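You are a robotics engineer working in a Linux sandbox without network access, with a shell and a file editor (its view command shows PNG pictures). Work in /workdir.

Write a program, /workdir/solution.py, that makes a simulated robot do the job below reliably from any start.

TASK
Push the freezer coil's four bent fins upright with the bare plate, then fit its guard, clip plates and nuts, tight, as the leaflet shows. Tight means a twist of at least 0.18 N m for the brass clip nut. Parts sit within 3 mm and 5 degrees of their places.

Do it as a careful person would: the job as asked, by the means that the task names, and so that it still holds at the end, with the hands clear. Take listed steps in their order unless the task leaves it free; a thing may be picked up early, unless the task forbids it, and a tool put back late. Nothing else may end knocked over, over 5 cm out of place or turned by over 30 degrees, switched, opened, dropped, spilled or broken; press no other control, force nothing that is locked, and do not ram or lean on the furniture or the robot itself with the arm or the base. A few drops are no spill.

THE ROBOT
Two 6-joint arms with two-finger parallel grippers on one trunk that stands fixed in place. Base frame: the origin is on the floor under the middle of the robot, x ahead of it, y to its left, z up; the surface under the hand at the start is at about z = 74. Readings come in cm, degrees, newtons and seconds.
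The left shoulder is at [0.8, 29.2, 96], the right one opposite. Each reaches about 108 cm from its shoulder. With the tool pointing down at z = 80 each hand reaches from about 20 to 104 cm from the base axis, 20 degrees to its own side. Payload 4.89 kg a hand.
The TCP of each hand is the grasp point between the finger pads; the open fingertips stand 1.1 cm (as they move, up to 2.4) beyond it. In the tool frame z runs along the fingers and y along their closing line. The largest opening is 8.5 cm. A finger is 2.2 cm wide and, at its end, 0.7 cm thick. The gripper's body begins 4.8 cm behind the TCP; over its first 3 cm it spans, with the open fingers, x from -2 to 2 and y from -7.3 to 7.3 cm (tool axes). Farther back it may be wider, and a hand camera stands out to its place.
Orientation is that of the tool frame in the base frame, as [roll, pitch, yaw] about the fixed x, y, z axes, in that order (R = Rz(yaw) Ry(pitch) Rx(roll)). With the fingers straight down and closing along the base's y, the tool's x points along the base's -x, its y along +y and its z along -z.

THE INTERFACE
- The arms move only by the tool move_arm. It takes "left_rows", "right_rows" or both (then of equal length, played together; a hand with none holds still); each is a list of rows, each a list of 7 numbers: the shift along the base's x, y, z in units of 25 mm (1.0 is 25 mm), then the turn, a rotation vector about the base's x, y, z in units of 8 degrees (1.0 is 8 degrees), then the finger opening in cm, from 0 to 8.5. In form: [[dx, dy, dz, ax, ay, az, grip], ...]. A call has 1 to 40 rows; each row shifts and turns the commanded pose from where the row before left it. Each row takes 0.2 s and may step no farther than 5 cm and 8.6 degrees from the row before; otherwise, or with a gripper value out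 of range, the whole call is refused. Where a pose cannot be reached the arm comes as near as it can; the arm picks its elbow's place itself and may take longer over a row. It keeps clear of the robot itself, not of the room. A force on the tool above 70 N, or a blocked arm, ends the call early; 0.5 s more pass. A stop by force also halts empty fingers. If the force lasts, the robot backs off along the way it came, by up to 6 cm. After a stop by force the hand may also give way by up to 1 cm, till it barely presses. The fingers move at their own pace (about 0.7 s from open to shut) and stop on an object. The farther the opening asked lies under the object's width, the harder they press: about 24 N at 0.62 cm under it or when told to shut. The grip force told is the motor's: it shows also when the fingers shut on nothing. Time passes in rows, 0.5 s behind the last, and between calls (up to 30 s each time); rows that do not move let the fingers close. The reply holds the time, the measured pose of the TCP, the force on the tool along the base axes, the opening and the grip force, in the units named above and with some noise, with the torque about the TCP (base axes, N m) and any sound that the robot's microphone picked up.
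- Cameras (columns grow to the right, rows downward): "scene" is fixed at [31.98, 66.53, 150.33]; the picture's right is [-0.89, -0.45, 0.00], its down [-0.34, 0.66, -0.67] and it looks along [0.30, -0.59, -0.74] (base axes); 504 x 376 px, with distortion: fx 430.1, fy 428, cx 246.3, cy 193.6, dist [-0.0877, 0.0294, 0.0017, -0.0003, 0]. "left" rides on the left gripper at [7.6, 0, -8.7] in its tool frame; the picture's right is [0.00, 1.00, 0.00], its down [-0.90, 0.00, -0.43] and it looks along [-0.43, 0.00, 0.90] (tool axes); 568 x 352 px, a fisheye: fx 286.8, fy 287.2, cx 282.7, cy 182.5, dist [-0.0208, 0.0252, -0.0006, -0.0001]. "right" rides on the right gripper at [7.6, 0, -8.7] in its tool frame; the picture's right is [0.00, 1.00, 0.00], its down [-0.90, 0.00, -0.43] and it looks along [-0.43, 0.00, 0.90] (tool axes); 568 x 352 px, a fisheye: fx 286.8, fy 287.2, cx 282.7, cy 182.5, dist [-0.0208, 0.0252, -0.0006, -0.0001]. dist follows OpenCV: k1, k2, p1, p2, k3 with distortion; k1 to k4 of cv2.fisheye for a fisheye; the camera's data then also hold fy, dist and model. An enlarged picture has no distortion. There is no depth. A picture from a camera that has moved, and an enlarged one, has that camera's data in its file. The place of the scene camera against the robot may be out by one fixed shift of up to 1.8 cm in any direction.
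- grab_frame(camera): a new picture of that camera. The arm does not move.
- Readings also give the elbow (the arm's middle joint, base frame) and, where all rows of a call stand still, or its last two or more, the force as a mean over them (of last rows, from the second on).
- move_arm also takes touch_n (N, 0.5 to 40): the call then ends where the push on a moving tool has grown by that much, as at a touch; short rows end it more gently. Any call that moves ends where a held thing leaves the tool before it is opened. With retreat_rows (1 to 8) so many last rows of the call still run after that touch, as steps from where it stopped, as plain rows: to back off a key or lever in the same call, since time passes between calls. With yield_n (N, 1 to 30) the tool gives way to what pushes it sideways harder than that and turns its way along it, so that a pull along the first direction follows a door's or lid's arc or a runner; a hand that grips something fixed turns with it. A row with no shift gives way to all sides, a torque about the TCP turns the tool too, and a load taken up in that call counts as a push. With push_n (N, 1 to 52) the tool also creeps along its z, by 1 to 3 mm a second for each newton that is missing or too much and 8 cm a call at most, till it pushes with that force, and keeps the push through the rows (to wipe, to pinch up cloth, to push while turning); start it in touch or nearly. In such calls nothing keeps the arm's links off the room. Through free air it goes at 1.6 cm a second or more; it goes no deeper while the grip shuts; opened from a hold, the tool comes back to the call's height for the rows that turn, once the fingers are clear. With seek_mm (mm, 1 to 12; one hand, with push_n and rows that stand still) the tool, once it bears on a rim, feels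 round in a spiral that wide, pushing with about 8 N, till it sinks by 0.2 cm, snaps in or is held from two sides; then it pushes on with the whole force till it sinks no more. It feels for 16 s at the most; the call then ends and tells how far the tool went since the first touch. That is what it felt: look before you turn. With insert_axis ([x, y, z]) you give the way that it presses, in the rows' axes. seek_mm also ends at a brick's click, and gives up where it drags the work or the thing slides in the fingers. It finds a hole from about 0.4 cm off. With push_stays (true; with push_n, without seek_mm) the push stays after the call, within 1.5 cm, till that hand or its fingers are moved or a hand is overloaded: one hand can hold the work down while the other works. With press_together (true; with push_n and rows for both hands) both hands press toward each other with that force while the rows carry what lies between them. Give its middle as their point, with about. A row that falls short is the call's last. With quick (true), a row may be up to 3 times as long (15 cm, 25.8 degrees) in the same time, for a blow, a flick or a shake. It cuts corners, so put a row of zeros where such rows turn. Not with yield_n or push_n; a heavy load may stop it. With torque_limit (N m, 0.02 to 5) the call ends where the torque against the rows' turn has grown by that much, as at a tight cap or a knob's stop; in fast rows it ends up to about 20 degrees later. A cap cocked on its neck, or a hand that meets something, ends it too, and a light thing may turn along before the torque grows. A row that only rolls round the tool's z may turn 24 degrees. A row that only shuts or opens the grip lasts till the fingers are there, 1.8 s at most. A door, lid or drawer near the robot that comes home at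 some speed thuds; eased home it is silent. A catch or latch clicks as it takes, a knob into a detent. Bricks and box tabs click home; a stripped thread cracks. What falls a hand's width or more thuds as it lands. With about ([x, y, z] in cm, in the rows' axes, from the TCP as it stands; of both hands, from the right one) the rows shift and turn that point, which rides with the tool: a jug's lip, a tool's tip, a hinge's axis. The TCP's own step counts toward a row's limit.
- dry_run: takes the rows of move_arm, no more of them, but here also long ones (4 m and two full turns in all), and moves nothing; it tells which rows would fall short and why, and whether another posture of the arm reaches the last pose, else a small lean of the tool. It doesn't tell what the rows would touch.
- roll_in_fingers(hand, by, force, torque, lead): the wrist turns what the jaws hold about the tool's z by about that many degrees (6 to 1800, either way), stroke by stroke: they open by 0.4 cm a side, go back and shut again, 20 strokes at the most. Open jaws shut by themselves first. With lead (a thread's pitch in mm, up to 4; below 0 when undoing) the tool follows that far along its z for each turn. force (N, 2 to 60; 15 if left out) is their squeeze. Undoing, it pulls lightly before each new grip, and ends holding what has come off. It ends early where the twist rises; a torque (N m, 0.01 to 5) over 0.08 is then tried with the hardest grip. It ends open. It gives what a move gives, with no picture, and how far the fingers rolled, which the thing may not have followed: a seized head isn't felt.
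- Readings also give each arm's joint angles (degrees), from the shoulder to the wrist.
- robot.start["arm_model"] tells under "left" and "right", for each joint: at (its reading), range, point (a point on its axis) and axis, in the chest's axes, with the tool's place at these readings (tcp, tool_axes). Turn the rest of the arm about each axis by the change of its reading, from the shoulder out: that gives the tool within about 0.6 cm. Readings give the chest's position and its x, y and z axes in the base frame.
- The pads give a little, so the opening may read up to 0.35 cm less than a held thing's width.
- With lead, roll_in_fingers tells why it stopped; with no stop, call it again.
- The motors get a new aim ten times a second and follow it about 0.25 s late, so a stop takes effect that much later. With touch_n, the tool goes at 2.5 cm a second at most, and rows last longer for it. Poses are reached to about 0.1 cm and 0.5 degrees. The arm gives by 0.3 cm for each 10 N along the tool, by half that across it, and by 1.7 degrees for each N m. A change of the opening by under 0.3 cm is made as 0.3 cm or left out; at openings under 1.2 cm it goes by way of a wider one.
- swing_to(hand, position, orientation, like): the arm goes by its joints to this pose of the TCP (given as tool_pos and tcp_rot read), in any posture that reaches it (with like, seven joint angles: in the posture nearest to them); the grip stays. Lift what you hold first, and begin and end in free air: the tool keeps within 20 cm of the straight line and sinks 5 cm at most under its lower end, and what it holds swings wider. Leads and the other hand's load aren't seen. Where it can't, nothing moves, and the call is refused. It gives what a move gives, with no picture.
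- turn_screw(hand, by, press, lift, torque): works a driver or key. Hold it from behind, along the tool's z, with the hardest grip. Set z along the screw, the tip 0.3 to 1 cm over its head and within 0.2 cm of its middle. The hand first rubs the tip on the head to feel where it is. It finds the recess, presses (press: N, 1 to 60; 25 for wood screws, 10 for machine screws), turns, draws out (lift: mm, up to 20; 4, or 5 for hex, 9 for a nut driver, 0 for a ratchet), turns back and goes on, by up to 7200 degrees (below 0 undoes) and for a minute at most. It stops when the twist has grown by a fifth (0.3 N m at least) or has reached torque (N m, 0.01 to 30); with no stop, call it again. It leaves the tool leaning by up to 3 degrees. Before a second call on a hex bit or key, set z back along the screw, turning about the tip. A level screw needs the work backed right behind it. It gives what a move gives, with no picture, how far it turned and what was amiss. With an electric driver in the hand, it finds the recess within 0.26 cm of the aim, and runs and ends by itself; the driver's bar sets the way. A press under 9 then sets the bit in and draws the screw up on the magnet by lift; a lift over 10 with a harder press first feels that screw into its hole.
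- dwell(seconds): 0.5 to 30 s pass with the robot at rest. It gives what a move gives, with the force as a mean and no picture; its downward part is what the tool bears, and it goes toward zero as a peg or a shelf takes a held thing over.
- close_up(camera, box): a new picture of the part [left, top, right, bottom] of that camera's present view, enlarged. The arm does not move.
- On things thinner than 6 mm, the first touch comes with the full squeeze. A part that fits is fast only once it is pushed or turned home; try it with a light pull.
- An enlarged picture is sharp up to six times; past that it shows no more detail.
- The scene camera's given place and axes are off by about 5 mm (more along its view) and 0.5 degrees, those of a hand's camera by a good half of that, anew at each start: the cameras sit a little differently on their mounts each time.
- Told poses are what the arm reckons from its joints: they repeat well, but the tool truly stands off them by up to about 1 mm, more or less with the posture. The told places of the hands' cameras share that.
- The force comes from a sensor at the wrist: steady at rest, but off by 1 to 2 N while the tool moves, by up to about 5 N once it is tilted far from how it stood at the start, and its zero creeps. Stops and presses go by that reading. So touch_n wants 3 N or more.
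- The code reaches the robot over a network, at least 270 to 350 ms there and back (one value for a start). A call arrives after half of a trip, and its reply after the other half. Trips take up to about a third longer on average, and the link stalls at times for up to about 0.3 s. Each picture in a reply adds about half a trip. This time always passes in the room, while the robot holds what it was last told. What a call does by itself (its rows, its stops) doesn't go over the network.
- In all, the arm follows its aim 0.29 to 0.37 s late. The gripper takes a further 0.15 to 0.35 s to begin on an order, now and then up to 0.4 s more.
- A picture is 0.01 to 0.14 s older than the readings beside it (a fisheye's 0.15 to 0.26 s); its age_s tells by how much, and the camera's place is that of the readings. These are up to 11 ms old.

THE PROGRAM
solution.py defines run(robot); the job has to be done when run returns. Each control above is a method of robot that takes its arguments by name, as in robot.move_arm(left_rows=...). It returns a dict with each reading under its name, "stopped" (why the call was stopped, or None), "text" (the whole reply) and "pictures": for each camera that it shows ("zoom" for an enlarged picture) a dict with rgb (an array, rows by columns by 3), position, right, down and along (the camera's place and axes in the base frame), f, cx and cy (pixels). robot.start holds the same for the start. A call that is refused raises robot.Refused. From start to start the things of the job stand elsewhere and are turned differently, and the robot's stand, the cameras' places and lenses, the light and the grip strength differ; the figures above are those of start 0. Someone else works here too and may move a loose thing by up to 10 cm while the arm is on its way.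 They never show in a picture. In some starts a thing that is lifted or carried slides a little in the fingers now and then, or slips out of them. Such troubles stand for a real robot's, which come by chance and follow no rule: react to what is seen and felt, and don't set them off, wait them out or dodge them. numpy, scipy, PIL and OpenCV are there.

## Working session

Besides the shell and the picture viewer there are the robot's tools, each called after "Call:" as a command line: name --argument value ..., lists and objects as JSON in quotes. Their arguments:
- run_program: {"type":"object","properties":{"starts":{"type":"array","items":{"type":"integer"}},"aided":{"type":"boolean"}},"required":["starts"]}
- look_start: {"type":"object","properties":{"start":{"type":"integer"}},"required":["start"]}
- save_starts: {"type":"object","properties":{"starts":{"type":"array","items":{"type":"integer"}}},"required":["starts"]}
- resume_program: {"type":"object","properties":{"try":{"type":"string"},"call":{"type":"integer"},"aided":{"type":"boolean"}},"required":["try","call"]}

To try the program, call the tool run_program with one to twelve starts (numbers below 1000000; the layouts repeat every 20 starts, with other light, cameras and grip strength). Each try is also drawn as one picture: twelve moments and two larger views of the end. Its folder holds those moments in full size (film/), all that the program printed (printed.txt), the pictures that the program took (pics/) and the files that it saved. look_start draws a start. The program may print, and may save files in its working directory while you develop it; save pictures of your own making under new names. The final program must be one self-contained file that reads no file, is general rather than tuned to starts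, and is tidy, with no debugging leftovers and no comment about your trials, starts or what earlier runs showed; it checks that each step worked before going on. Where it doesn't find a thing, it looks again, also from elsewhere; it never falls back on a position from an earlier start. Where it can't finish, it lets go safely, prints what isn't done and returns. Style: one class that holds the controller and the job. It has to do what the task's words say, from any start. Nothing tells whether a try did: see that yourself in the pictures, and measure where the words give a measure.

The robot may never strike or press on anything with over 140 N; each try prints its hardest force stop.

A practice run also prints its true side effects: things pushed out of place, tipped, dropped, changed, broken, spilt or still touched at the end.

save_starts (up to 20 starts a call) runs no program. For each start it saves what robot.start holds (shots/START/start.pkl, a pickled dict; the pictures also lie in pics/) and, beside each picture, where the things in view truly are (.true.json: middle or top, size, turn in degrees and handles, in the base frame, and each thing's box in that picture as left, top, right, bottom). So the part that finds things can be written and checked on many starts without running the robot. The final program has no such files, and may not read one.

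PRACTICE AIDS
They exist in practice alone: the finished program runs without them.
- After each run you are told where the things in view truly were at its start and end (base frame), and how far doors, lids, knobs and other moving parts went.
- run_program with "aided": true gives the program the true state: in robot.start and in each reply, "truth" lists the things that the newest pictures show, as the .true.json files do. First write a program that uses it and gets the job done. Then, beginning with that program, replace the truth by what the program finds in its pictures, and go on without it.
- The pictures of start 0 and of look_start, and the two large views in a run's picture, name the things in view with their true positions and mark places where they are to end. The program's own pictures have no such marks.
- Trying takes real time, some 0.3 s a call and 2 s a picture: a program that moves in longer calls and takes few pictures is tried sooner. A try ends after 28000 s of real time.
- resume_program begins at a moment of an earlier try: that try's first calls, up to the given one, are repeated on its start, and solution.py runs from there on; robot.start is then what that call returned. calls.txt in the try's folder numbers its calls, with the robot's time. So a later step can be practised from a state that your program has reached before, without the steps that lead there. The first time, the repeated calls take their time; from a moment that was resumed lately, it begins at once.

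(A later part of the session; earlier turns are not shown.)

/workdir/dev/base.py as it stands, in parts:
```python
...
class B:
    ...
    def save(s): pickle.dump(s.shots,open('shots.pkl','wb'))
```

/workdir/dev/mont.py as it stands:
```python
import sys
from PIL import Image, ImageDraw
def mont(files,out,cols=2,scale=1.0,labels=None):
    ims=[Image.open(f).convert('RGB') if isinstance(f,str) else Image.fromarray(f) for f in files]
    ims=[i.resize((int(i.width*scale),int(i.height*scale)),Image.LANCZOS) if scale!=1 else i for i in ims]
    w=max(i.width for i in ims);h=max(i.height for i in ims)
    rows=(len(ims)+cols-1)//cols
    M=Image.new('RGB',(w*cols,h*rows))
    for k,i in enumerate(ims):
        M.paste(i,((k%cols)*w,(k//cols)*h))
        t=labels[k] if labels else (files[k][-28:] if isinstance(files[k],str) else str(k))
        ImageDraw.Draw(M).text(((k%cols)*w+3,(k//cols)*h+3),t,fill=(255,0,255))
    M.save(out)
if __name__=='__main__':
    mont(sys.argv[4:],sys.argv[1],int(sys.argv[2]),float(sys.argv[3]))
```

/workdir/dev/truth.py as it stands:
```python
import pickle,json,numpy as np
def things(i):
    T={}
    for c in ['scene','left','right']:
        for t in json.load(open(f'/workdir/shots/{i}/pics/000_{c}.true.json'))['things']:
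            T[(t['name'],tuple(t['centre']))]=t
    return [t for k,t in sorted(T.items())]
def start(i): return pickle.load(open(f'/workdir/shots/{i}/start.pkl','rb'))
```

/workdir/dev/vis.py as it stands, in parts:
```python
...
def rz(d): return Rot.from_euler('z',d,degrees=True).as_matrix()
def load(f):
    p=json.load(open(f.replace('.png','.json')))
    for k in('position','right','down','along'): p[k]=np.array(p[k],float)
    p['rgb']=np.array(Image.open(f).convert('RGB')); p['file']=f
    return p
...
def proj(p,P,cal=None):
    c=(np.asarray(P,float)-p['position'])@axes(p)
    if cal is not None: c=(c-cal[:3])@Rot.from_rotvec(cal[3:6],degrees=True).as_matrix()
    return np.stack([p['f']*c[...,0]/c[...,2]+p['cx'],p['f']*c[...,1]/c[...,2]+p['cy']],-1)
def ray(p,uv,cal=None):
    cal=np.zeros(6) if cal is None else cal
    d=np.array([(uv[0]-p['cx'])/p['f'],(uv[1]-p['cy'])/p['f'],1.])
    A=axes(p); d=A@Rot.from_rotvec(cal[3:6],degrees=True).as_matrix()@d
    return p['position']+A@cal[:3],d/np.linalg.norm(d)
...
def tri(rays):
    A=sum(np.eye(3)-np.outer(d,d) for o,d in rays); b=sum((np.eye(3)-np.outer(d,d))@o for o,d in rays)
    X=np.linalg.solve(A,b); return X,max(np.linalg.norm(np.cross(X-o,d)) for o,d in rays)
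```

```bash
cd /workdir; ls runs/005_start0; cat >> dev/vis.py <<'E'
def gray(p):
    if 'g' not in p: p['g']=p['rgb'].astype(np.float32)
    return p['g']
def sample(img,uv):
    sh=uv.shape[:-1]; m=uv.reshape(-1,uv.shape[-2],2).astype(np.float32)
    return cv2.remap(img,m[...,0],m[...,1],cv2.INTER_LINEAR,borderMode=cv2.BORDER_REPLICATE).reshape(*sh,-1)
def measure(p,a,b,reach,ridge=0,n=7):
    """a,b (N,2) pixel ends of short pieces; returns offset along the normal, normal, strength"""
    t=b-a; L=np.linalg.norm(t,axis=1,keepdims=True); t=t/L; nrm=np.stack([-t[:,1],t[:,0]],1)
    s=np.arange(-reach-3-ridge,reach+3+ridge+.01,.5); k=np.linspace(0,1,n)
    uv=a[:,None,None]+(b-a)[:,None,None]*k[None,:,None,None]+nrm[:,None,None]*s[None,None,:,None]
    prof=sample(gray(p),uv).mean(1)
    from scipy.ndimage import gaussian_filter1d as gf
    if ridge: r=-gf(prof.mean(-1),ridge*2,axis=1,order=2)*(ridge*2)**2
    else: r=np.linalg.norm(gf(prof,1.6,axis=1,order=1),axis=-1)*2
    r=np.where(np.abs(s)<=reach,r,0)
    j=r.argmax(1).clip(1,len(s)-2); i=np.arange(len(j))
    l,c,rr=r[i,j-1],r[i,j],r[i,j+1]
    off=s[j]+.5*.5*(l-rr)/np.minimum(l-2*c+rr,-1e-6)
    H,W=p['rgb'].shape[:2]; m=(a+b)/2
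    ok=(np.abs(s[j])<reach-.4)&(m>5).all(1)&(m[:,0]<W-5)&(m[:,1]<H-5)
    return off,nrm,c*ok
def draw(p,segs,cal=None,scale=1,col=(255,0,255),img=None):
    im=cv2.resize(p['rgb'],None,fx=scale,fy=scale,interpolation=cv2.INTER_CUBIC) if img is None else img
    for s in segs:
        u=(proj(p,np.array(s),cal)+.5)*scale-.5
        if np.abs(u).max()<1e4: cv2.line(im,tuple((u[0]*16).astype(int)),tuple((u[1]*16).astype(int)),col,1,cv2.LINE_AA,4)
    return im
E
cat > dev/ba.py <<'E'
import sys; sys.path.insert(0,'/workdir/dev')
from vis import *
from truth import *
np.set_printoptions(precision=3,suppress=True,linewidth=150)
# shape: flange yin,yout,xhalf,z, fin z, pitch
S0=np.array([8.0,15.0,10.75,81.9,81.5,1.0])
def model(S):
    yi,yo,xh,z,zf,pt=S; E=[];K=[]
    for sg in(1,-1):
        for y in(yi,yo):
            xs=np.linspace(-xh+.5,xh-.5,15)
            for a,b in zip(xs,xs[1:]): E.append([[a,sg*y,z],[b,sg*y,z]]);K.append(0)
        for x in(-xh,xh):
            ys=np.linspace(yi+.4,yo-.4,7)*sg
            for a,b in zip(ys,ys[1:]): E.append([[x,a,z],[x,b,z]]);K.append(0)
    for k in range(-7,8):
        if k in(5,-5,1,-2): continue
        xs=np.linspace(-8,8,7)
        for a,b in zip(xs,xs[1:]): E.append([[a,k*pt,zf],[b,k*pt,zf]]);K.append(1)
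    return np.array(E),np.array(K)
def place(E,q): return E@Rot.from_euler('xyz',[q[4],q[5],q[3]],degrees=True).as_matrix().T+q[:3]
def run(sets,S,freeS=True,sel=None):
    X=np.concatenate([S]+[np.r_[q,np.zeros(6)] for q,_ in sets])
    for reach in(10,6,4,2.5,2.5):
        obs=[]
        E,K=model(X[:6])
        for n,(q,pics) in enumerate(sets):
            x=X[6+12*n:18+12*n]
            for p in pics:
                U=proj(p,place(E,x[:6]),x[6:]); off=np.zeros(len(E));N=np.zeros((len(E),2));st=off.copy()
                for k in(0,1):
                    if k and reach>6: continue
                    m=K==k; off[m],N[m],st[m]=measure(p,U[m,0],U[m,1],reach,ridge=0.8*k)
                ok=st>5
                obs.append((n,p,ok,(U.mean(1)+N*off[:,None])[ok],N[ok]))
        def res(X,split=False):
            E,K=model(X[:6]);r=[]
            for n,p,ok,M,N in obs:
                x=X[6+12*n:18+12*n]
                r.append(((proj(p,place(E[ok],x[:6]),x[6:]).mean(1)-M)*N).sum(1))
            if split: return r
            r.append((X[:6]-S)*(.01 if freeS else 1e3))
            for n in range(len(sets)): r.append(X[6+12*n+4:6+12*n+6]*1); r.append(X[6+12*n+2:6+12*n+3]*(3 if freeS else .01))
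            return np.concatenate(r)
        X=least_squares(res,X,loss='soft_l1' if reach>3 else 'cauchy',f_scale=.5,max_nfev=15).x
    return X,res(X,True),obs
if __name__=='__main__':
    sets=[];names=[]
    for i in(0,7,13):
        sh=pickle.load(open(f'runs/005_start{i}/shots.pkl','rb'))
        c=[t for t in things(i) if t['name']=='freezer coil'][0]
        for h in('left','right'):
            sets.append((np.array(c['centre'][:2]+[0,c['yaw']+90,0,0]),[p for p in sh if p['hand']==h and p['tag']=='coil']));names.append((i,h))
    X,r,obs=run(sets,S0)
    print(X[:6])
    for n in range(6): print(names[n],sets[n][0][:4],X[6+12*n:12+12*n],'cal',X[12+12*n:18+12*n],np.round([np.median(np.abs(a)) for a,o in zip(r,obs) if o[0]==n],2))
    pickle.dump(X,open('/tmp/X.pkl','wb'))
    from mont import mont
    E,K=model(X[:6])
    mont([draw(sets[n][1][k],place(E,X[6+12*n:12+12*n]),X[12+12*n:18+12*n]) for n,k in[(0,0),(2,1),(4,2),(1,5),(3,6),(5,10)]],'/tmp/a.png',3)
E
time python3 dev/ba.py
```

```text
calls.txt
film
film.png
pics
printed.txt
shots.pkl
solution.py
[ 8.124 15.158 10.758 81.906 81.55   1.   ]
(0, 'left') [65.6 -2.7  0.  -9. ] [65.593 -2.791  0.014 -9.068 -0.026 -0.035] cal [ 0.163  0.185  0.138 -0.092  0.042  0.066] [0.15 0.17 0.44 0.18 0.22 0.1  0.13 0.15 0.11 0.25 0.22]
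(0, 'right') [65.6 -2.7  0.  -9. ] [65.483 -2.784  0.002 -9.087 -0.006  0.043] cal [-0.246 -0.058 -0.004 -0.262  0.086  0.187] [0.11 0.3  0.22 0.08 0.09 0.09 0.14 0.11 0.14 0.1  0.16]
(7, 'left') [45.  20.7  0.   9. ] [44.999 20.721 -0.01   8.741  0.035 -0.   ] cal [-0.03   0.016 -0.379  0.292 -0.112  0.072] [0.17 0.54 0.28 0.14 0.22 0.09 0.1  0.13 0.14 0.09 0.21]
(7, 'right') [45.  20.7  0.   9. ] [44.9   20.63  -0.161  8.783 -0.022  0.052] cal [-0.205  0.117  0.181 -0.194 -0.386 -0.2  ] [0.08 0.14 0.12 0.18 0.16 0.24 0.15 0.2  0.14 0.15 0.29]
(13, 'left') [48.1 -9.   0.  -8. ] [48.106 -9.058  0.05  -8.067 -0.03  -0.047] cal [-0.239  0.097 -0.848 -0.185  0.042  0.174] [0.17 0.09 0.17 0.1  0.1  0.13 0.09 0.19 0.12 0.23 0.23]
(13, 'right') [48.1 -9.   0.  -8. ] [48.133 -8.957  0.033 -7.979  0.016 -0.055] cal [-0.114  0.031 -0.646  0.144  0.034 -0.145] [0.18 0.19 0.12 0.17 0.17 0.11 0.11 0.24 0.15 0.22 0.3 ]
real	0m32.553s
user	0m36.245s
sys	0m0.767s
```

View /tmp/a.png

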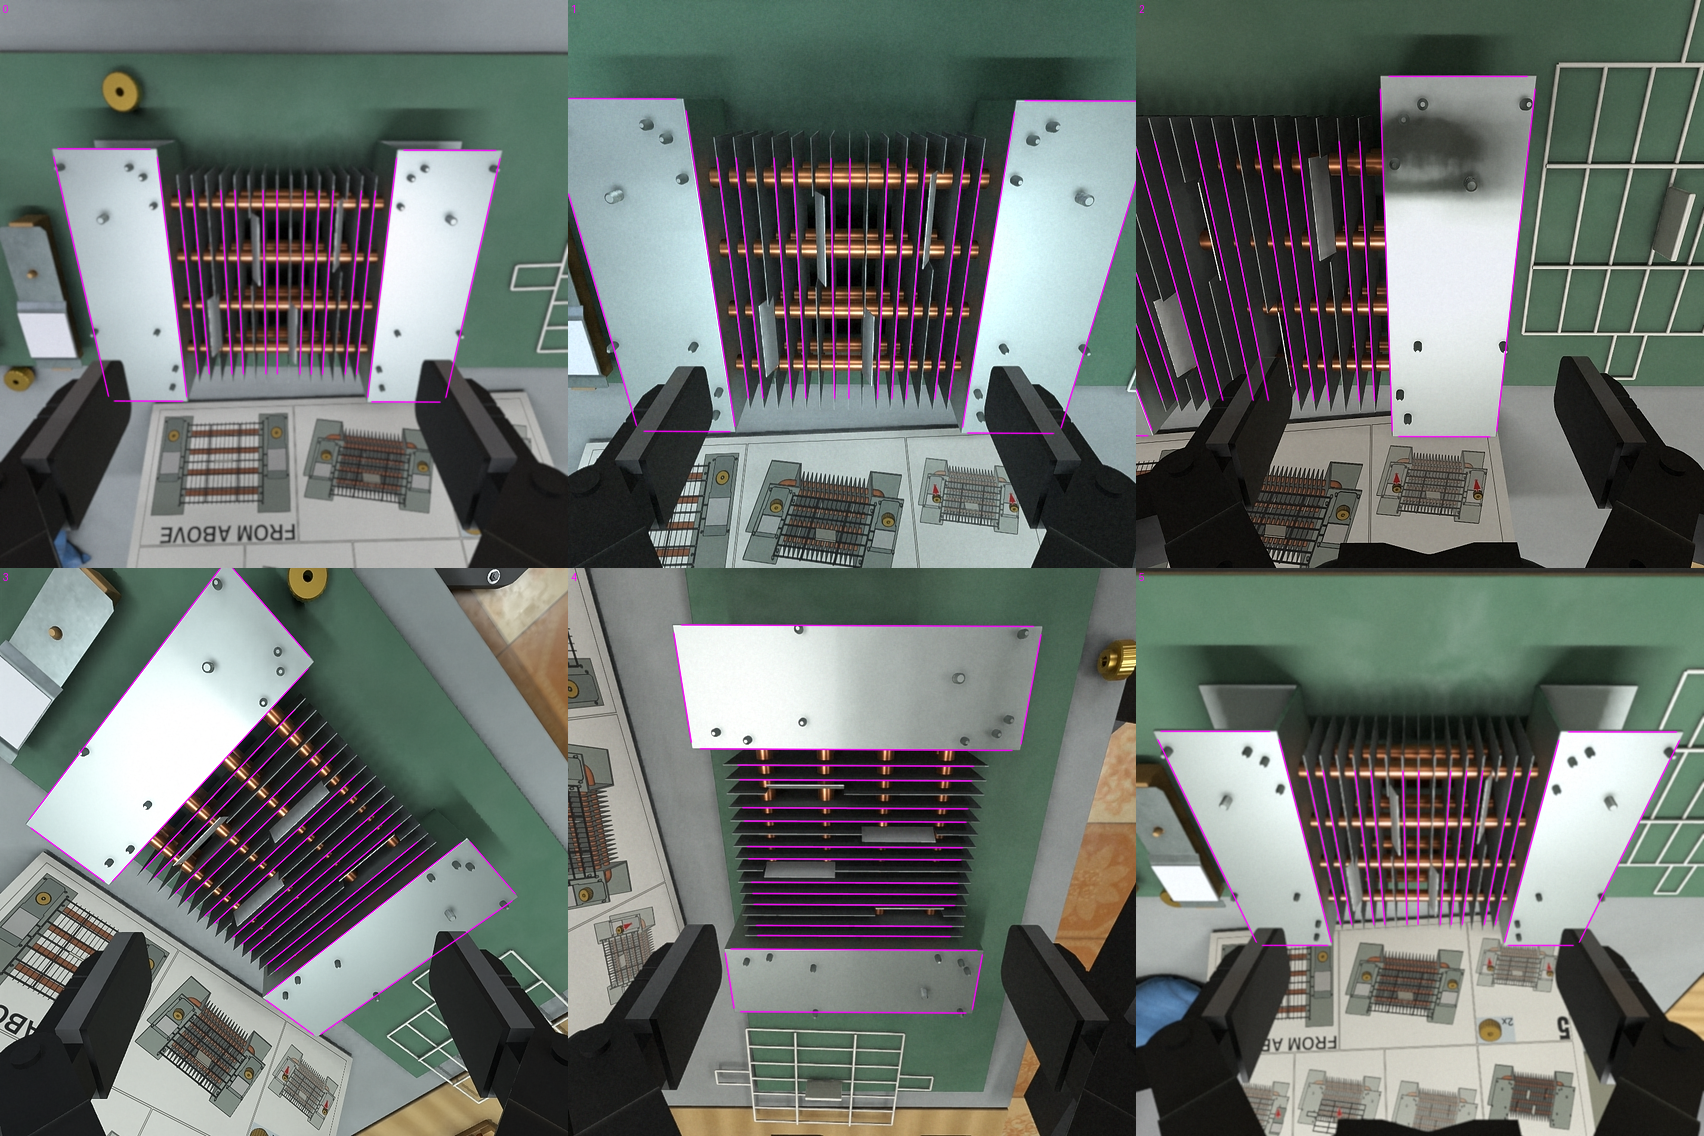

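```bash
cd /workdir; python3 - <<'E'
import sys; sys.path.insert(0,'dev')
from vis import *
from mont import mont
ims=[]
for i,h in((0,'right'),(13,'left')):
    sh=pickle.load(open(f'runs/005_start{i}/shots.pkl','rb'))
    for p in sh:
        if p['hand']==h and p['tag']!='coil': ims.append((255*(p['rgb']/255.)**.6).astype(np.uint8))
mont(ims,'/tmp/a.png',3)
E
```

```text
(no output)
```

View /tmp/a.png

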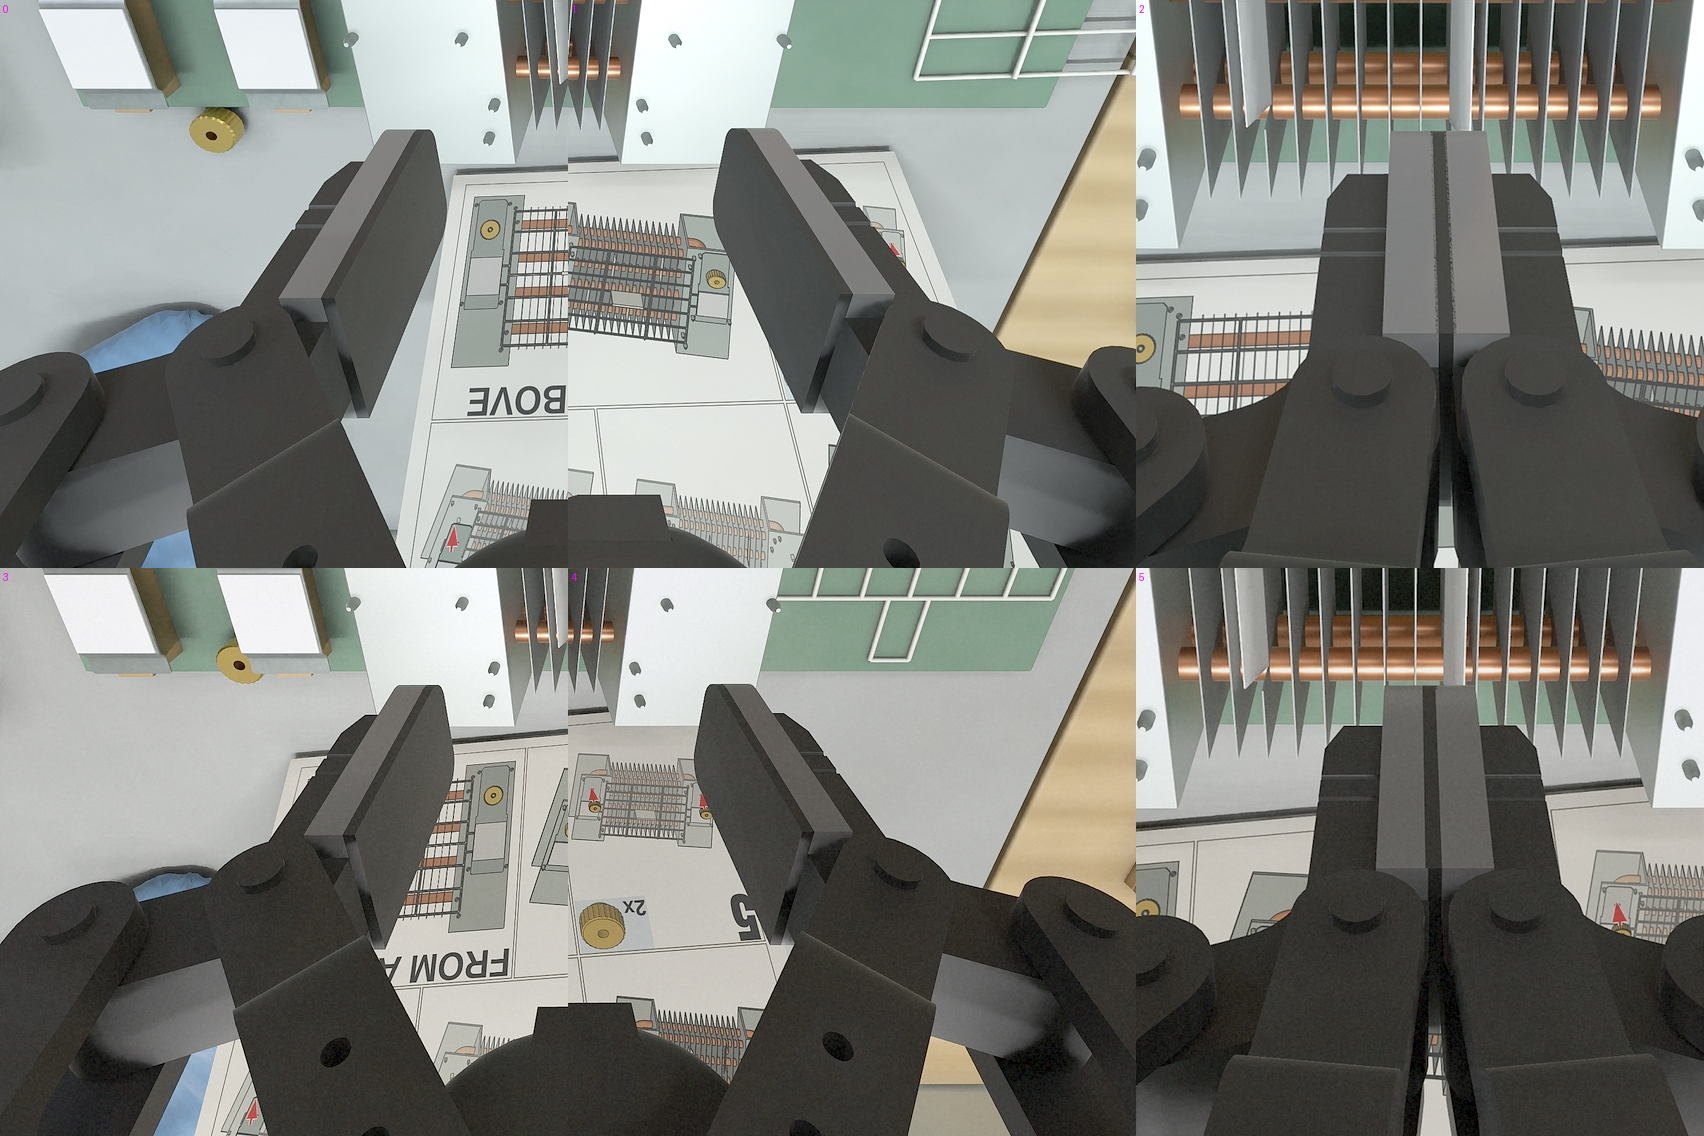

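```bash
cd /workdir; python3 - <<'E'
import sys; sys.path.insert(0,'dev')
from vis import *
from mont import mont
np.set_printoptions(precision=3,suppress=True,linewidth=150)
X=pickle.load(open('/tmp/X.pkl','rb'));n=0;ims=[]
for i in(0,7,13):
    sh=pickle.load(open(f'runs/005_start{i}/shots.pkl','rb'))
    for h in('left','right'):
        cal=X[12+12*n:18+12*n];n+=1
        p=[p for p in sh if p['hand']==h and p['tag']=='shut'][0]
        y,z=np.meshgrid(np.arange(-1.5,1.5,.01),np.arange(3,-2,-.01))
        P=np.stack([y*0+1.1,y,z],-1)@p['R'].T+p['tcp']
        im=sample(gray(p),proj(p,P,cal)); im=(255*(im/255)**.5).astype(np.uint8)
        g=cv2.GaussianBlur(im.mean(2),(0,0),1.5)
        prof=g[150:350].mean(0); d=np.gradient(prof)
        l=120+d[120:150].argmin(); r=150+d[150:185].argmax()
        v=np.abs(np.gradient(g[:,np.r_[95:125,175:205]].mean(1)))
        print(i,h,'mid y',(l+r)/200-1.5,'w',(r-l)/100,'tip z',3-(40+v[40:100].argmax())/100,'base z',3-(400+v[400:460].argmax())/100, p['R'].T@(p['position']-p['tcp']))
        im[:,150]=(255,0,0); im[60,:]=(255,0,0); im[300,:]=(255,0,0)
        ims.append(im)
mont(ims,'/tmp/a.png',6)
E
```

```text
0 left mid y -0.004999999999999893 w 0.15 tip z 2.45 base z -1.3399999999999999 [ 7.692  0.071 -8.543]
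0 right mid y -0.03499999999999992 w 0.15 tip z 2.55 base z -1.42 [ 7.657 -0.083 -8.703]
7 left mid y -0.020000000000000018 w 0.16 tip z 2.57 base z -1.4400000000000004 [ 7.665  0.065 -8.567]
7 right mid y 0.030000000000000027 w 0.16 tip z 2.38 base z -1.29 [ 7.692 -0.061 -8.73 ]
13 left mid y 0.02499999999999991 w 0.15 tip z 2.05 base z -1.3499999999999996 [ 7.684  0.095 -8.56 ]
13 right mid y 0.03499999999999992 w 0.15 tip z 2.0300000000000002 base z -1.3600000000000003 [ 7.681 -0.056 -8.67 ]
```

View /tmp/a.png

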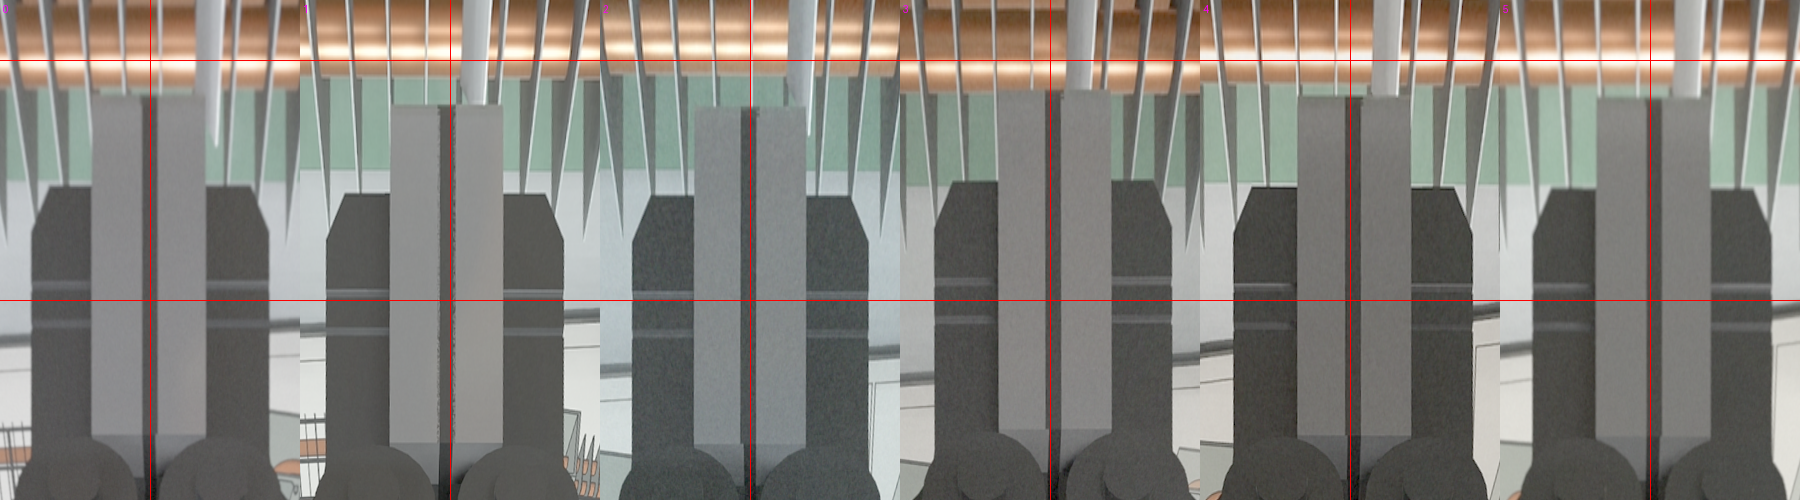

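```bash
cd /workdir; cat >> dev/vis.py <<'E'
def ortho(p,cal,O,U,V,ur,vr,res,gamma=1,grid=1):
    u,v=np.meshgrid(np.arange(*ur,res),np.arange(*vr,res))
    P=np.array(O)+u[...,None]*np.array(U)+v[...,None]*np.array(V)
    im=cv2.remap(p['rgb'],*[a.astype(np.float32) for a in np.moveaxis(proj(p,P,cal),-1,0)],cv2.INTER_CUBIC)
    im=(255*(im/255.)**gamma).astype(np.uint8)
    if grid:
        for a in np.arange(np.ceil(ur[0]/grid)*grid,ur[1],grid):
            x=int(round((a-ur[0])/res)); cv2.putText(im,f'{a:g}',(x+1,10),0,.33,(255,0,0))
            for b in np.arange(np.ceil(vr[0]/grid)*grid,vr[1],grid):
                y=int(round((b-vr[0])/res)); cv2.drawMarker(im,(x,y),(255,0,0),0,3)
        for b in np.arange(np.ceil(vr[0]/grid)*grid,vr[1],grid):
            y=int(round((b-vr[0])/res)); cv2.putText(im,f'{b:g}',(0,y-1),0,.33,(255,0,0))
    return im
E
python3 - <<'E'
import sys; sys.path.insert(0,'dev')
from vis import *
from mont import mont
np.set_printoptions(precision=2,suppress=True,linewidth=150)
X=pickle.load(open('/tmp/X.pkl','rb'))
qL,cL,qR,cR=X[6:12],X[12:18],X[18:24],X[24:30]
P=lambda n:load(f'runs/004_start0/pics/{n:03d}_zoom.png')
L=lambda P,q:(P-q[:3])@rz(q[3])
a,b,c=P(10),P(12),P(14)
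for u,v in [((222,99),(141,106)),((351,99),(458,104)),((257,116),(228,165)),((241,128),(190,193)),((232,165),(174,274)),((345,116),(443,164)),((301,179),(331,315))]:
    Y,e=tri([ray(a,u,cL),ray(b,v,cL)]);print(L(Y,qL),round(e,3))
for u,v in [((253,359),(214,206)),((348,359),(444,207)),((231,426),(172,349)),((240,462),(194,419))]:
    Y,e=tri([ray(a,u,cL),ray(c,v,cL)]);print(L(Y,qL),round(e,3))
R=rz(qR[3]);ex,ey,ez=R.T
ims=[ortho(P(36),cR,qR[:3]+[0,0,77.85],ey,ex,(-35,-17),(-6,12),.025),ortho(P(44),cR,qR[:3]+ey*-30.3,ex,-ez,(-17,-6),(-91,-73),.025,.6)]
R=rz(-7);ex,ey,ez=R.T
ims.append(ortho(P(25),cL,[72.1,32.7,75.1],ex,ey,(-10,10),(-15,15),.04))
W=sum(i.shape[1] for i in ims);M=np.zeros((760,W,3),np.uint8);x=0
for i in ims: M[:i.shape[0],x:x+i.shape[1]]=i;x+=i.shape[1]
Image.fromarray(M).save('/tmp/a.png')
E
```

```text
[-10.74   8.18  82.04] 0.017
[-10.76  15.15  82.03] 0.022
[-9.58 10.1  82.64] 0.001
[-8.95  9.24 82.63] 0.007
[-6.99  8.77 82.6 ] 0.007
[-9.59 14.77 82.64] 0.013
[-6.14 12.41 83.05] 0.008
[ 3.22  9.96 83.21] 0.001
[ 3.18 14.86 83.37] 0.017
[ 6.66  8.86 83.3 ] 0.022
[ 8.41  9.34 83.56] 0.007
```

View /tmp/a.png

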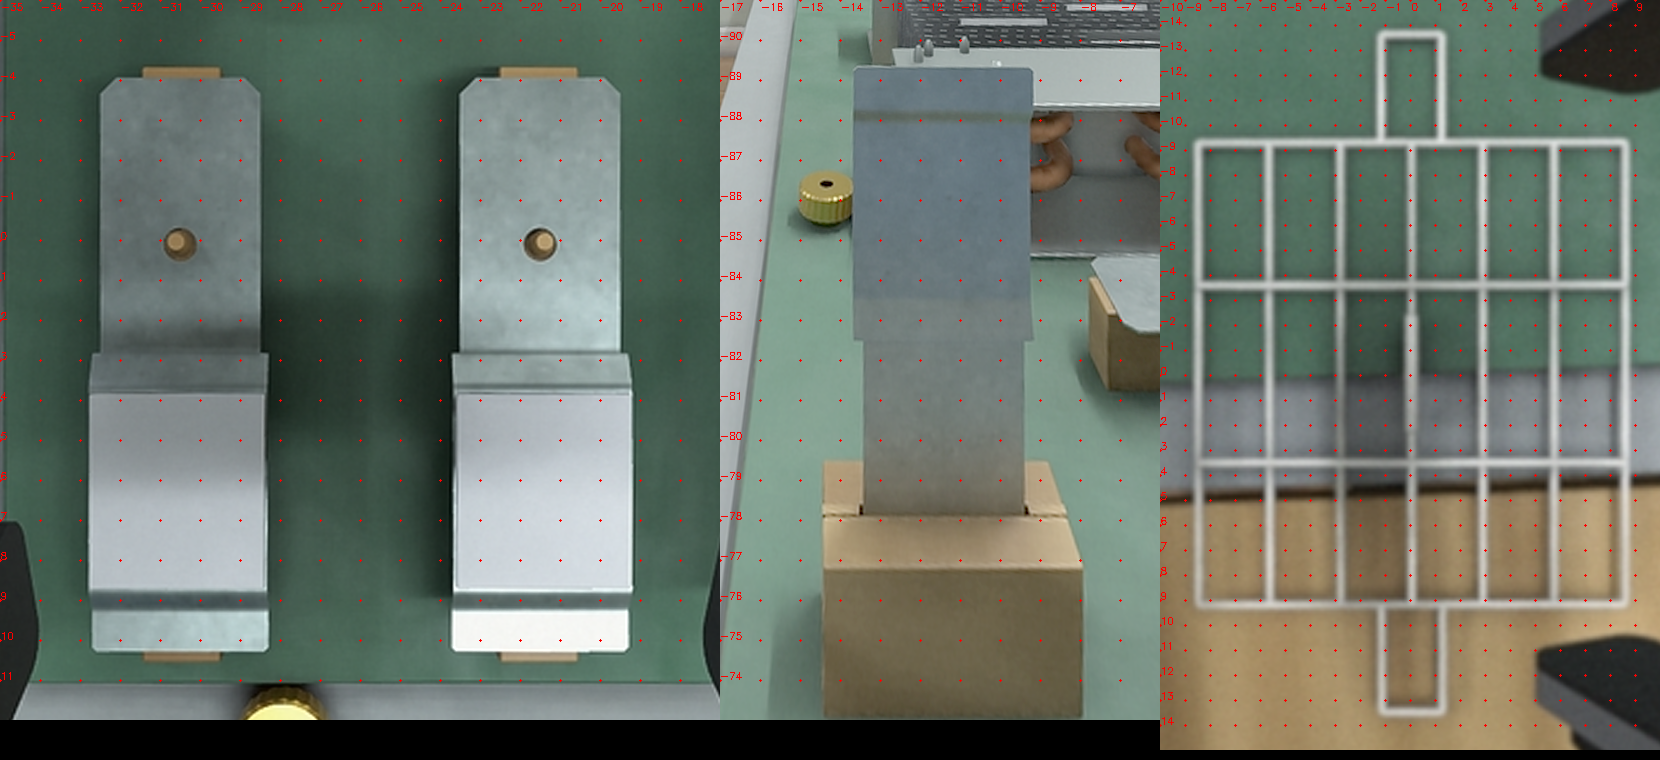

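```bash
cd /workdir; cat > /tmp/s.py <<'E'
def run(robot):
    b=B(robot); h='right'; f=open('log.txt','w')
    def pr(t,r): print(t,r['time_s'],r[h+'_tool_pos'],r[h+'_tcp_rot'],r[h+'_contact_force'],r[h+'_ft_torque'],r['stopped'],file=f)
    def mv(t,d,n=1,z=0,**k): pr(t,robot.move_arm(right_rows=[list(np.array(d[:3])/2.5/n)+list(np.array(d[3:])/8/n)+[8.5]]*n+[[0]*6+[8.5]]*z,**k))
    pr('s',robot.start)
    mv('x-10',[-10,0,0,0,0,0],4)
    for i in range(3): pr('dw',robot.dwell(seconds=.5))
    for i in range(3): mv('0',[0]*6)
    for i in range(4): mv('y+.05',[0,.05,0,0,0,0])
    pr('dw',robot.dwell(seconds=.5))
    for i in range(4): mv('y-.02',[0,-.02,0,0,0,0])
    for i in range(4): mv('z-.3',[0,0,-.3,0,0,0])
    for i in range(4): mv('z-1',[0,0,-1,0,0,0],2)
    for i in range(4): mv('z+1 slow',[0,0,1,0,0,0],5,2)
    for i in range(3): mv('rx.2',[0,0,0,.2,0,0])
    for i in range(3): mv('y5',[0,5,0,0,0,0],2,2)
    pr('dw',robot.dwell(seconds=.5))
    for i in range(3): mv('y-5 t',[0,-5,0,0,0,0],2,0,touch_n=5)
    pr('dw',robot.dwell(seconds=.5))
    f.close()
E
cat dev/base.py /tmp/s.py > solution.py
```

```text
(no output)
```

Call:
run_program --starts '[0]'

```text
start 0: the program ran to its end; ended at 59 s after 39 calls; force stops 0; side effects: none; picture: runs/006_start0/film.png
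truly, at the start (base frame, cm): wire guard middle [72.1, 32.7, 76.2], turned -97.0 degrees; padded clip plate middle [65.1, -24.5, 78.0], turned -9.0 degrees; padded clip plate middle [63.7, -33.3, 78.0], turned -9.0 degrees; brass clip nut middle [74.4, -32.6, 74.8], turned -55.0 degrees; brass clip nut middle [49.6, -12.2, 75.7], turned -172.0 degrees; standing bare plate middle [49.4, -30.7, 82.1], turned 81.0 degrees; first bent freezer fin middle [61.9, 2.6, 80.7], turned to 22.0 degrees (shut 0.0, open 33.0); third bent freezer fin middle [62.1, -3.9, 80.7], turned to 22.0 degrees (shut 0.0, open 33.0); second bent freezer fin middle [70.0, -2.1, 80.7], turned to 22.0 degrees (shut 0.0, open 33.0); freezer coil middle [65.6, -2.7, 78.9], turned -99.0 degrees; fourth bent freezer fin middle [68.2, -8.6, 80.7], turned to 22.0 degrees (shut 0.0, open 33.0); folded work shirt middle [56.8, -59.5, 76.9], turned -98.0 degrees; green kit board middle [63.1, -2.4, 76.2], turned -99.0 degrees; folded work shirt middle [58.6, -59.2, 74.9], turned -100.0 degrees; freezer coil leaflet middle [92.5, 0.3, 87.3], turned -96.0 degrees
truly, at the end (base frame, cm): wire guard middle [72.1, 32.7, 76.2], turned -97.0 degrees; padded clip plate middle [65.1, -24.5, 78.0], turned -9.0 degrees; padded clip plate middle [63.7, -33.3, 78.0], turned -9.0 degrees; brass clip nut middle [74.4, -32.6, 74.8], turned -55.0 degrees; brass clip nut middle [49.6, -12.2, 75.7], turned -172.0 degrees; standing bare plate middle [49.4, -30.7, 82.1], turned 81.0 degrees; first bent freezer fin middle [61.9, 2.6, 80.7], turned to 22.0 degrees (shut 0.0, open 33.0); third bent freezer fin middle [62.1, -3.9, 80.7], turned to 22.0 degrees (shut 0.0, open 33.0); second bent freezer fin middle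 [70.0, -2.1, 80.7], turned to 22.0 degrees (shut 0.0, open 33.0); freezer coil middle [65.6, -2.7, 78.9], turned -99.0 degrees; fourth bent freezer fin middle [68.2, -8.6, 80.7], turned to 22.0 degrees (shut 0.0, open 33.0); folded work shirt middle [56.8, -59.5, 76.9], turned -98.0 degrees; folded work shirt middle [58.6, -59.2, 74.9], turned -100.0 degrees; green kit board middle [63.1, -2.4, 76.2], turned -99.0 degrees; freezer coil leaflet middle [92.5, 0.3, 87.3], turned -96.0 degrees
truly, parts that move: first bent freezer fin turns from 0 (shut) to 33 (open) degrees: 22 at the start, 22 to 22 on the way, 22 at the end; third bent freezer fin turns from 0 (shut) to 33 (open) degrees: 22 at the start, 22 to 22 on the way, 22 at the end; second bent freezer fin turns from 0 (shut) to 33 (open) degrees: 22 at the start, 22 to 22 on the way, 22 at the end; fourth bent freezer fin turns from 0 (shut) to 33 (open) degrees: 22 at the start, 22 to 22 on the way, 22 at the end
```

```bash
cd /workdir; cat runs/006_start0/log.txt
```

```text
s 0.0 [64.09, -38.21, 103.36] [180.0, 0.0, -180.0] [-0.5, -0.3, 0.0] [0.05, -0.07, 0.0] None
x-10 1.6 [54.08, -38.18, 103.38] [-180.0, 0.2, -180.0] [0.1, -0.5, -0.1] [0.08, 0.02, 0.0] None
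dw 2.9 [54.11, -38.18, 103.37] [180.0, 0.0, -180.0] [0.3, -0.1, 0.0] [0.03, 0.05, -0.01] None
dw 4.2 [54.11, -38.18, 103.37] [180.0, 0.0, -180.0] [0.1, 0.1, -0.3] [0.0, 0.01, 0.0] None
dw 5.5 [54.11, -38.18, 103.37] [180.0, 0.0, -180.0] [0.5, 0.0, -0.3] [0.02, 0.08, 0.0] None
0 6.6 [54.11, -38.18, 103.37] [180.0, 0.0, -180.0] [0.2, -0.2, -0.2] [0.05, 0.04, -0.01] None
0 7.8 [54.11, -38.18, 103.37] [180.0, 0.0, -180.0] [0.3, -0.1, -0.4] [0.03, 0.04, -0.01] None
0 8.9 [54.11, -38.18, 103.37] [180.0, 0.0, -180.0] [0.6, 0.1, -0.7] [0.01, 0.09, 0.0] None
y+.05 10.1 [54.11, -38.18, 103.37] [180.0, 0.0, -180.0] [0.3, 0.2, -0.3] [-0.01, 0.05, 0.0] None
y+.05 11.2 [54.08, -38.11, 103.35] [180.0, 0.0, -180.0] [0.4, -0.4, -0.3] [0.09, 0.05, 0.0] None
y+.05 12.3 [54.15, -38.05, 103.37] [180.0, 0.0, -180.0] [0.2, -0.3, 0.5] [0.07, 0.02, 0.0] None
y+.05 13.4 [54.11, -37.96, 103.38] [180.0, 0.0, -180.0] [0.5, -0.6, -0.3] [0.11, 0.05, 0.0] None
dw 14.7 [54.11, -37.96, 103.38] [180.0, 0.0, -180.0] [0.3, 0.0, 0.5] [0.02, 0.03, 0.0] None
y-.02 15.9 [54.11, -37.96, 103.38] [180.0, 0.0, -180.0] [0.4, 0.1, 0.0] [0.01, 0.04, 0.0] None
y-.02 17.0 [54.15, -38.04, 103.36] [180.0, 0.0, -180.0] [0.2, 0.0, -0.1] [0.01, 0.04, 0.0] None
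y-.02 18.1 [54.15, -38.04, 103.36] [180.0, 0.0, -180.0] [0.0, 0.2, 0.1] [-0.02, 0.01, -0.01] None
y-.02 19.3 [54.15, -38.04, 103.36] [180.0, 0.0, -180.0] [0.1, 0.3, 0.0] [-0.03, 0.02, -0.01] None
z-.3 20.5 [54.17, -38.05, 103.07] [180.0, 0.0, -180.0] [0.1, 0.4, -0.1] [-0.04, 0.02, 0.01] None
z-.3 21.6 [54.15, -38.07, 102.75] [180.0, 0.0, -180.0] [-0.1, 0.1, 0.3] [0.01, 0.0, 0.0] None
z-.3 22.7 [54.13, -38.04, 102.43] [180.0, 0.0, -180.0] [0.2, -0.2, 0.5] [0.04, 0.06, 0.01] None
z-.3 23.8 [54.16, -38.04, 102.16] [180.0, 0.0, -180.0] [-0.6, 0.1, 0.6] [0.01, -0.06, 0.0] None
z-1 25.1 [54.09, -38.12, 101.21] [180.0, 0.0, -180.0] [-0.1, 0.1, 0.6] [0.02, -0.01, 0.0] None
z-1 26.5 [54.1, -38.1, 100.16] [180.0, 0.0, -180.0] [-0.2, -0.2, 0.9] [0.04, -0.02, 0.0] None
z-1 27.8 [54.06, -38.1, 99.17] [180.0, 0.0, -180.0] [-0.3, -0.1, 0.9] [0.02, -0.04, 0.0] None
z-1 29.2 [54.09, -38.11, 98.24] [180.0, 0.0, -180.0] [-0.1, -0.4, 0.7] [0.08, 0.02, 0.0] None
z+1 slow 31.6 [54.12, -38.1, 99.2] [180.0, 0.0, -180.0] [0.0, 0.3, -0.7] [-0.03, 0.0, 0.0] None
z+1 slow 33.9 [54.13, -38.09, 100.13] [180.0, 0.0, -180.0] [0.0, 0.3, -0.6] [-0.03, 0.0, 0.0] None
z+1 slow 36.2 [54.1, -38.09, 101.16] [180.0, 0.0, -180.0] [0.1, 0.2, -0.4] [-0.01, 0.01, -0.01] None
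z+1 slow 38.6 [54.14, -38.08, 102.13] [180.0, 0.0, -180.0] [-0.5, 0.3, -0.4] [-0.04, -0.06, -0.01] None
rx.2 39.8 [54.14, -38.08, 102.13] [180.0, 0.0, -180.0] [-0.6, 0.0, -0.4] [0.01, -0.08, -0.02] None
rx.2 40.9 [54.14, -38.08, 102.14] [179.6, -0.2, 180.0] [0.0, 0.2, -0.5] [-0.03, 0.0, -0.01] None
rx.2 42.0 [54.15, -38.09, 102.13] [179.5, -0.2, 180.0] [0.0, 0.2, -0.7] [-0.02, 0.0, -0.01] None
y5 43.8 [54.1, -33.05, 102.16] [179.6, -0.2, 180.0] [-0.2, -0.6, 0.3] [0.09, -0.04, 0.0] None
y5 45.5 [54.11, -28.07, 102.17] [179.6, -0.2, 180.0] [0.0, -0.3, -0.4] [0.06, 0.01, -0.01] None
y5 47.3 [54.12, -23.05, 102.16] [179.6, -0.2, 180.0] [-0.1, 0.0, 0.5] [0.01, -0.02, 0.01] None
dw 48.6 [54.12, -23.06, 102.16] [179.6, -0.2, 180.0] [0.2, -0.1, -0.1] [0.03, 0.02, 0.01] None
y-5 t 51.5 [54.1, -28.03, 102.12] [179.5, -0.2, 180.0] [0.3, 0.5, -0.2] [-0.05, 0.05, 0.0] None
y-5 t 54.4 [54.09, -33.1, 102.17] [179.5, -0.2, 180.0] [0.0, 0.7, -0.1] [-0.08, 0.0, 0.0] None
y-5 t 57.4 [54.13, -38.08, 102.15] [179.5, -0.2, 180.0] [0.1, 0.3, 0.1] [-0.03, 0.04, 0.01] None
dw 58.6 [54.13, -38.06, 102.15] [179.5, -0.2, 180.0] [-0.1, 0.7, -0.1] [-0.08, 0.01, 0.02] None
```

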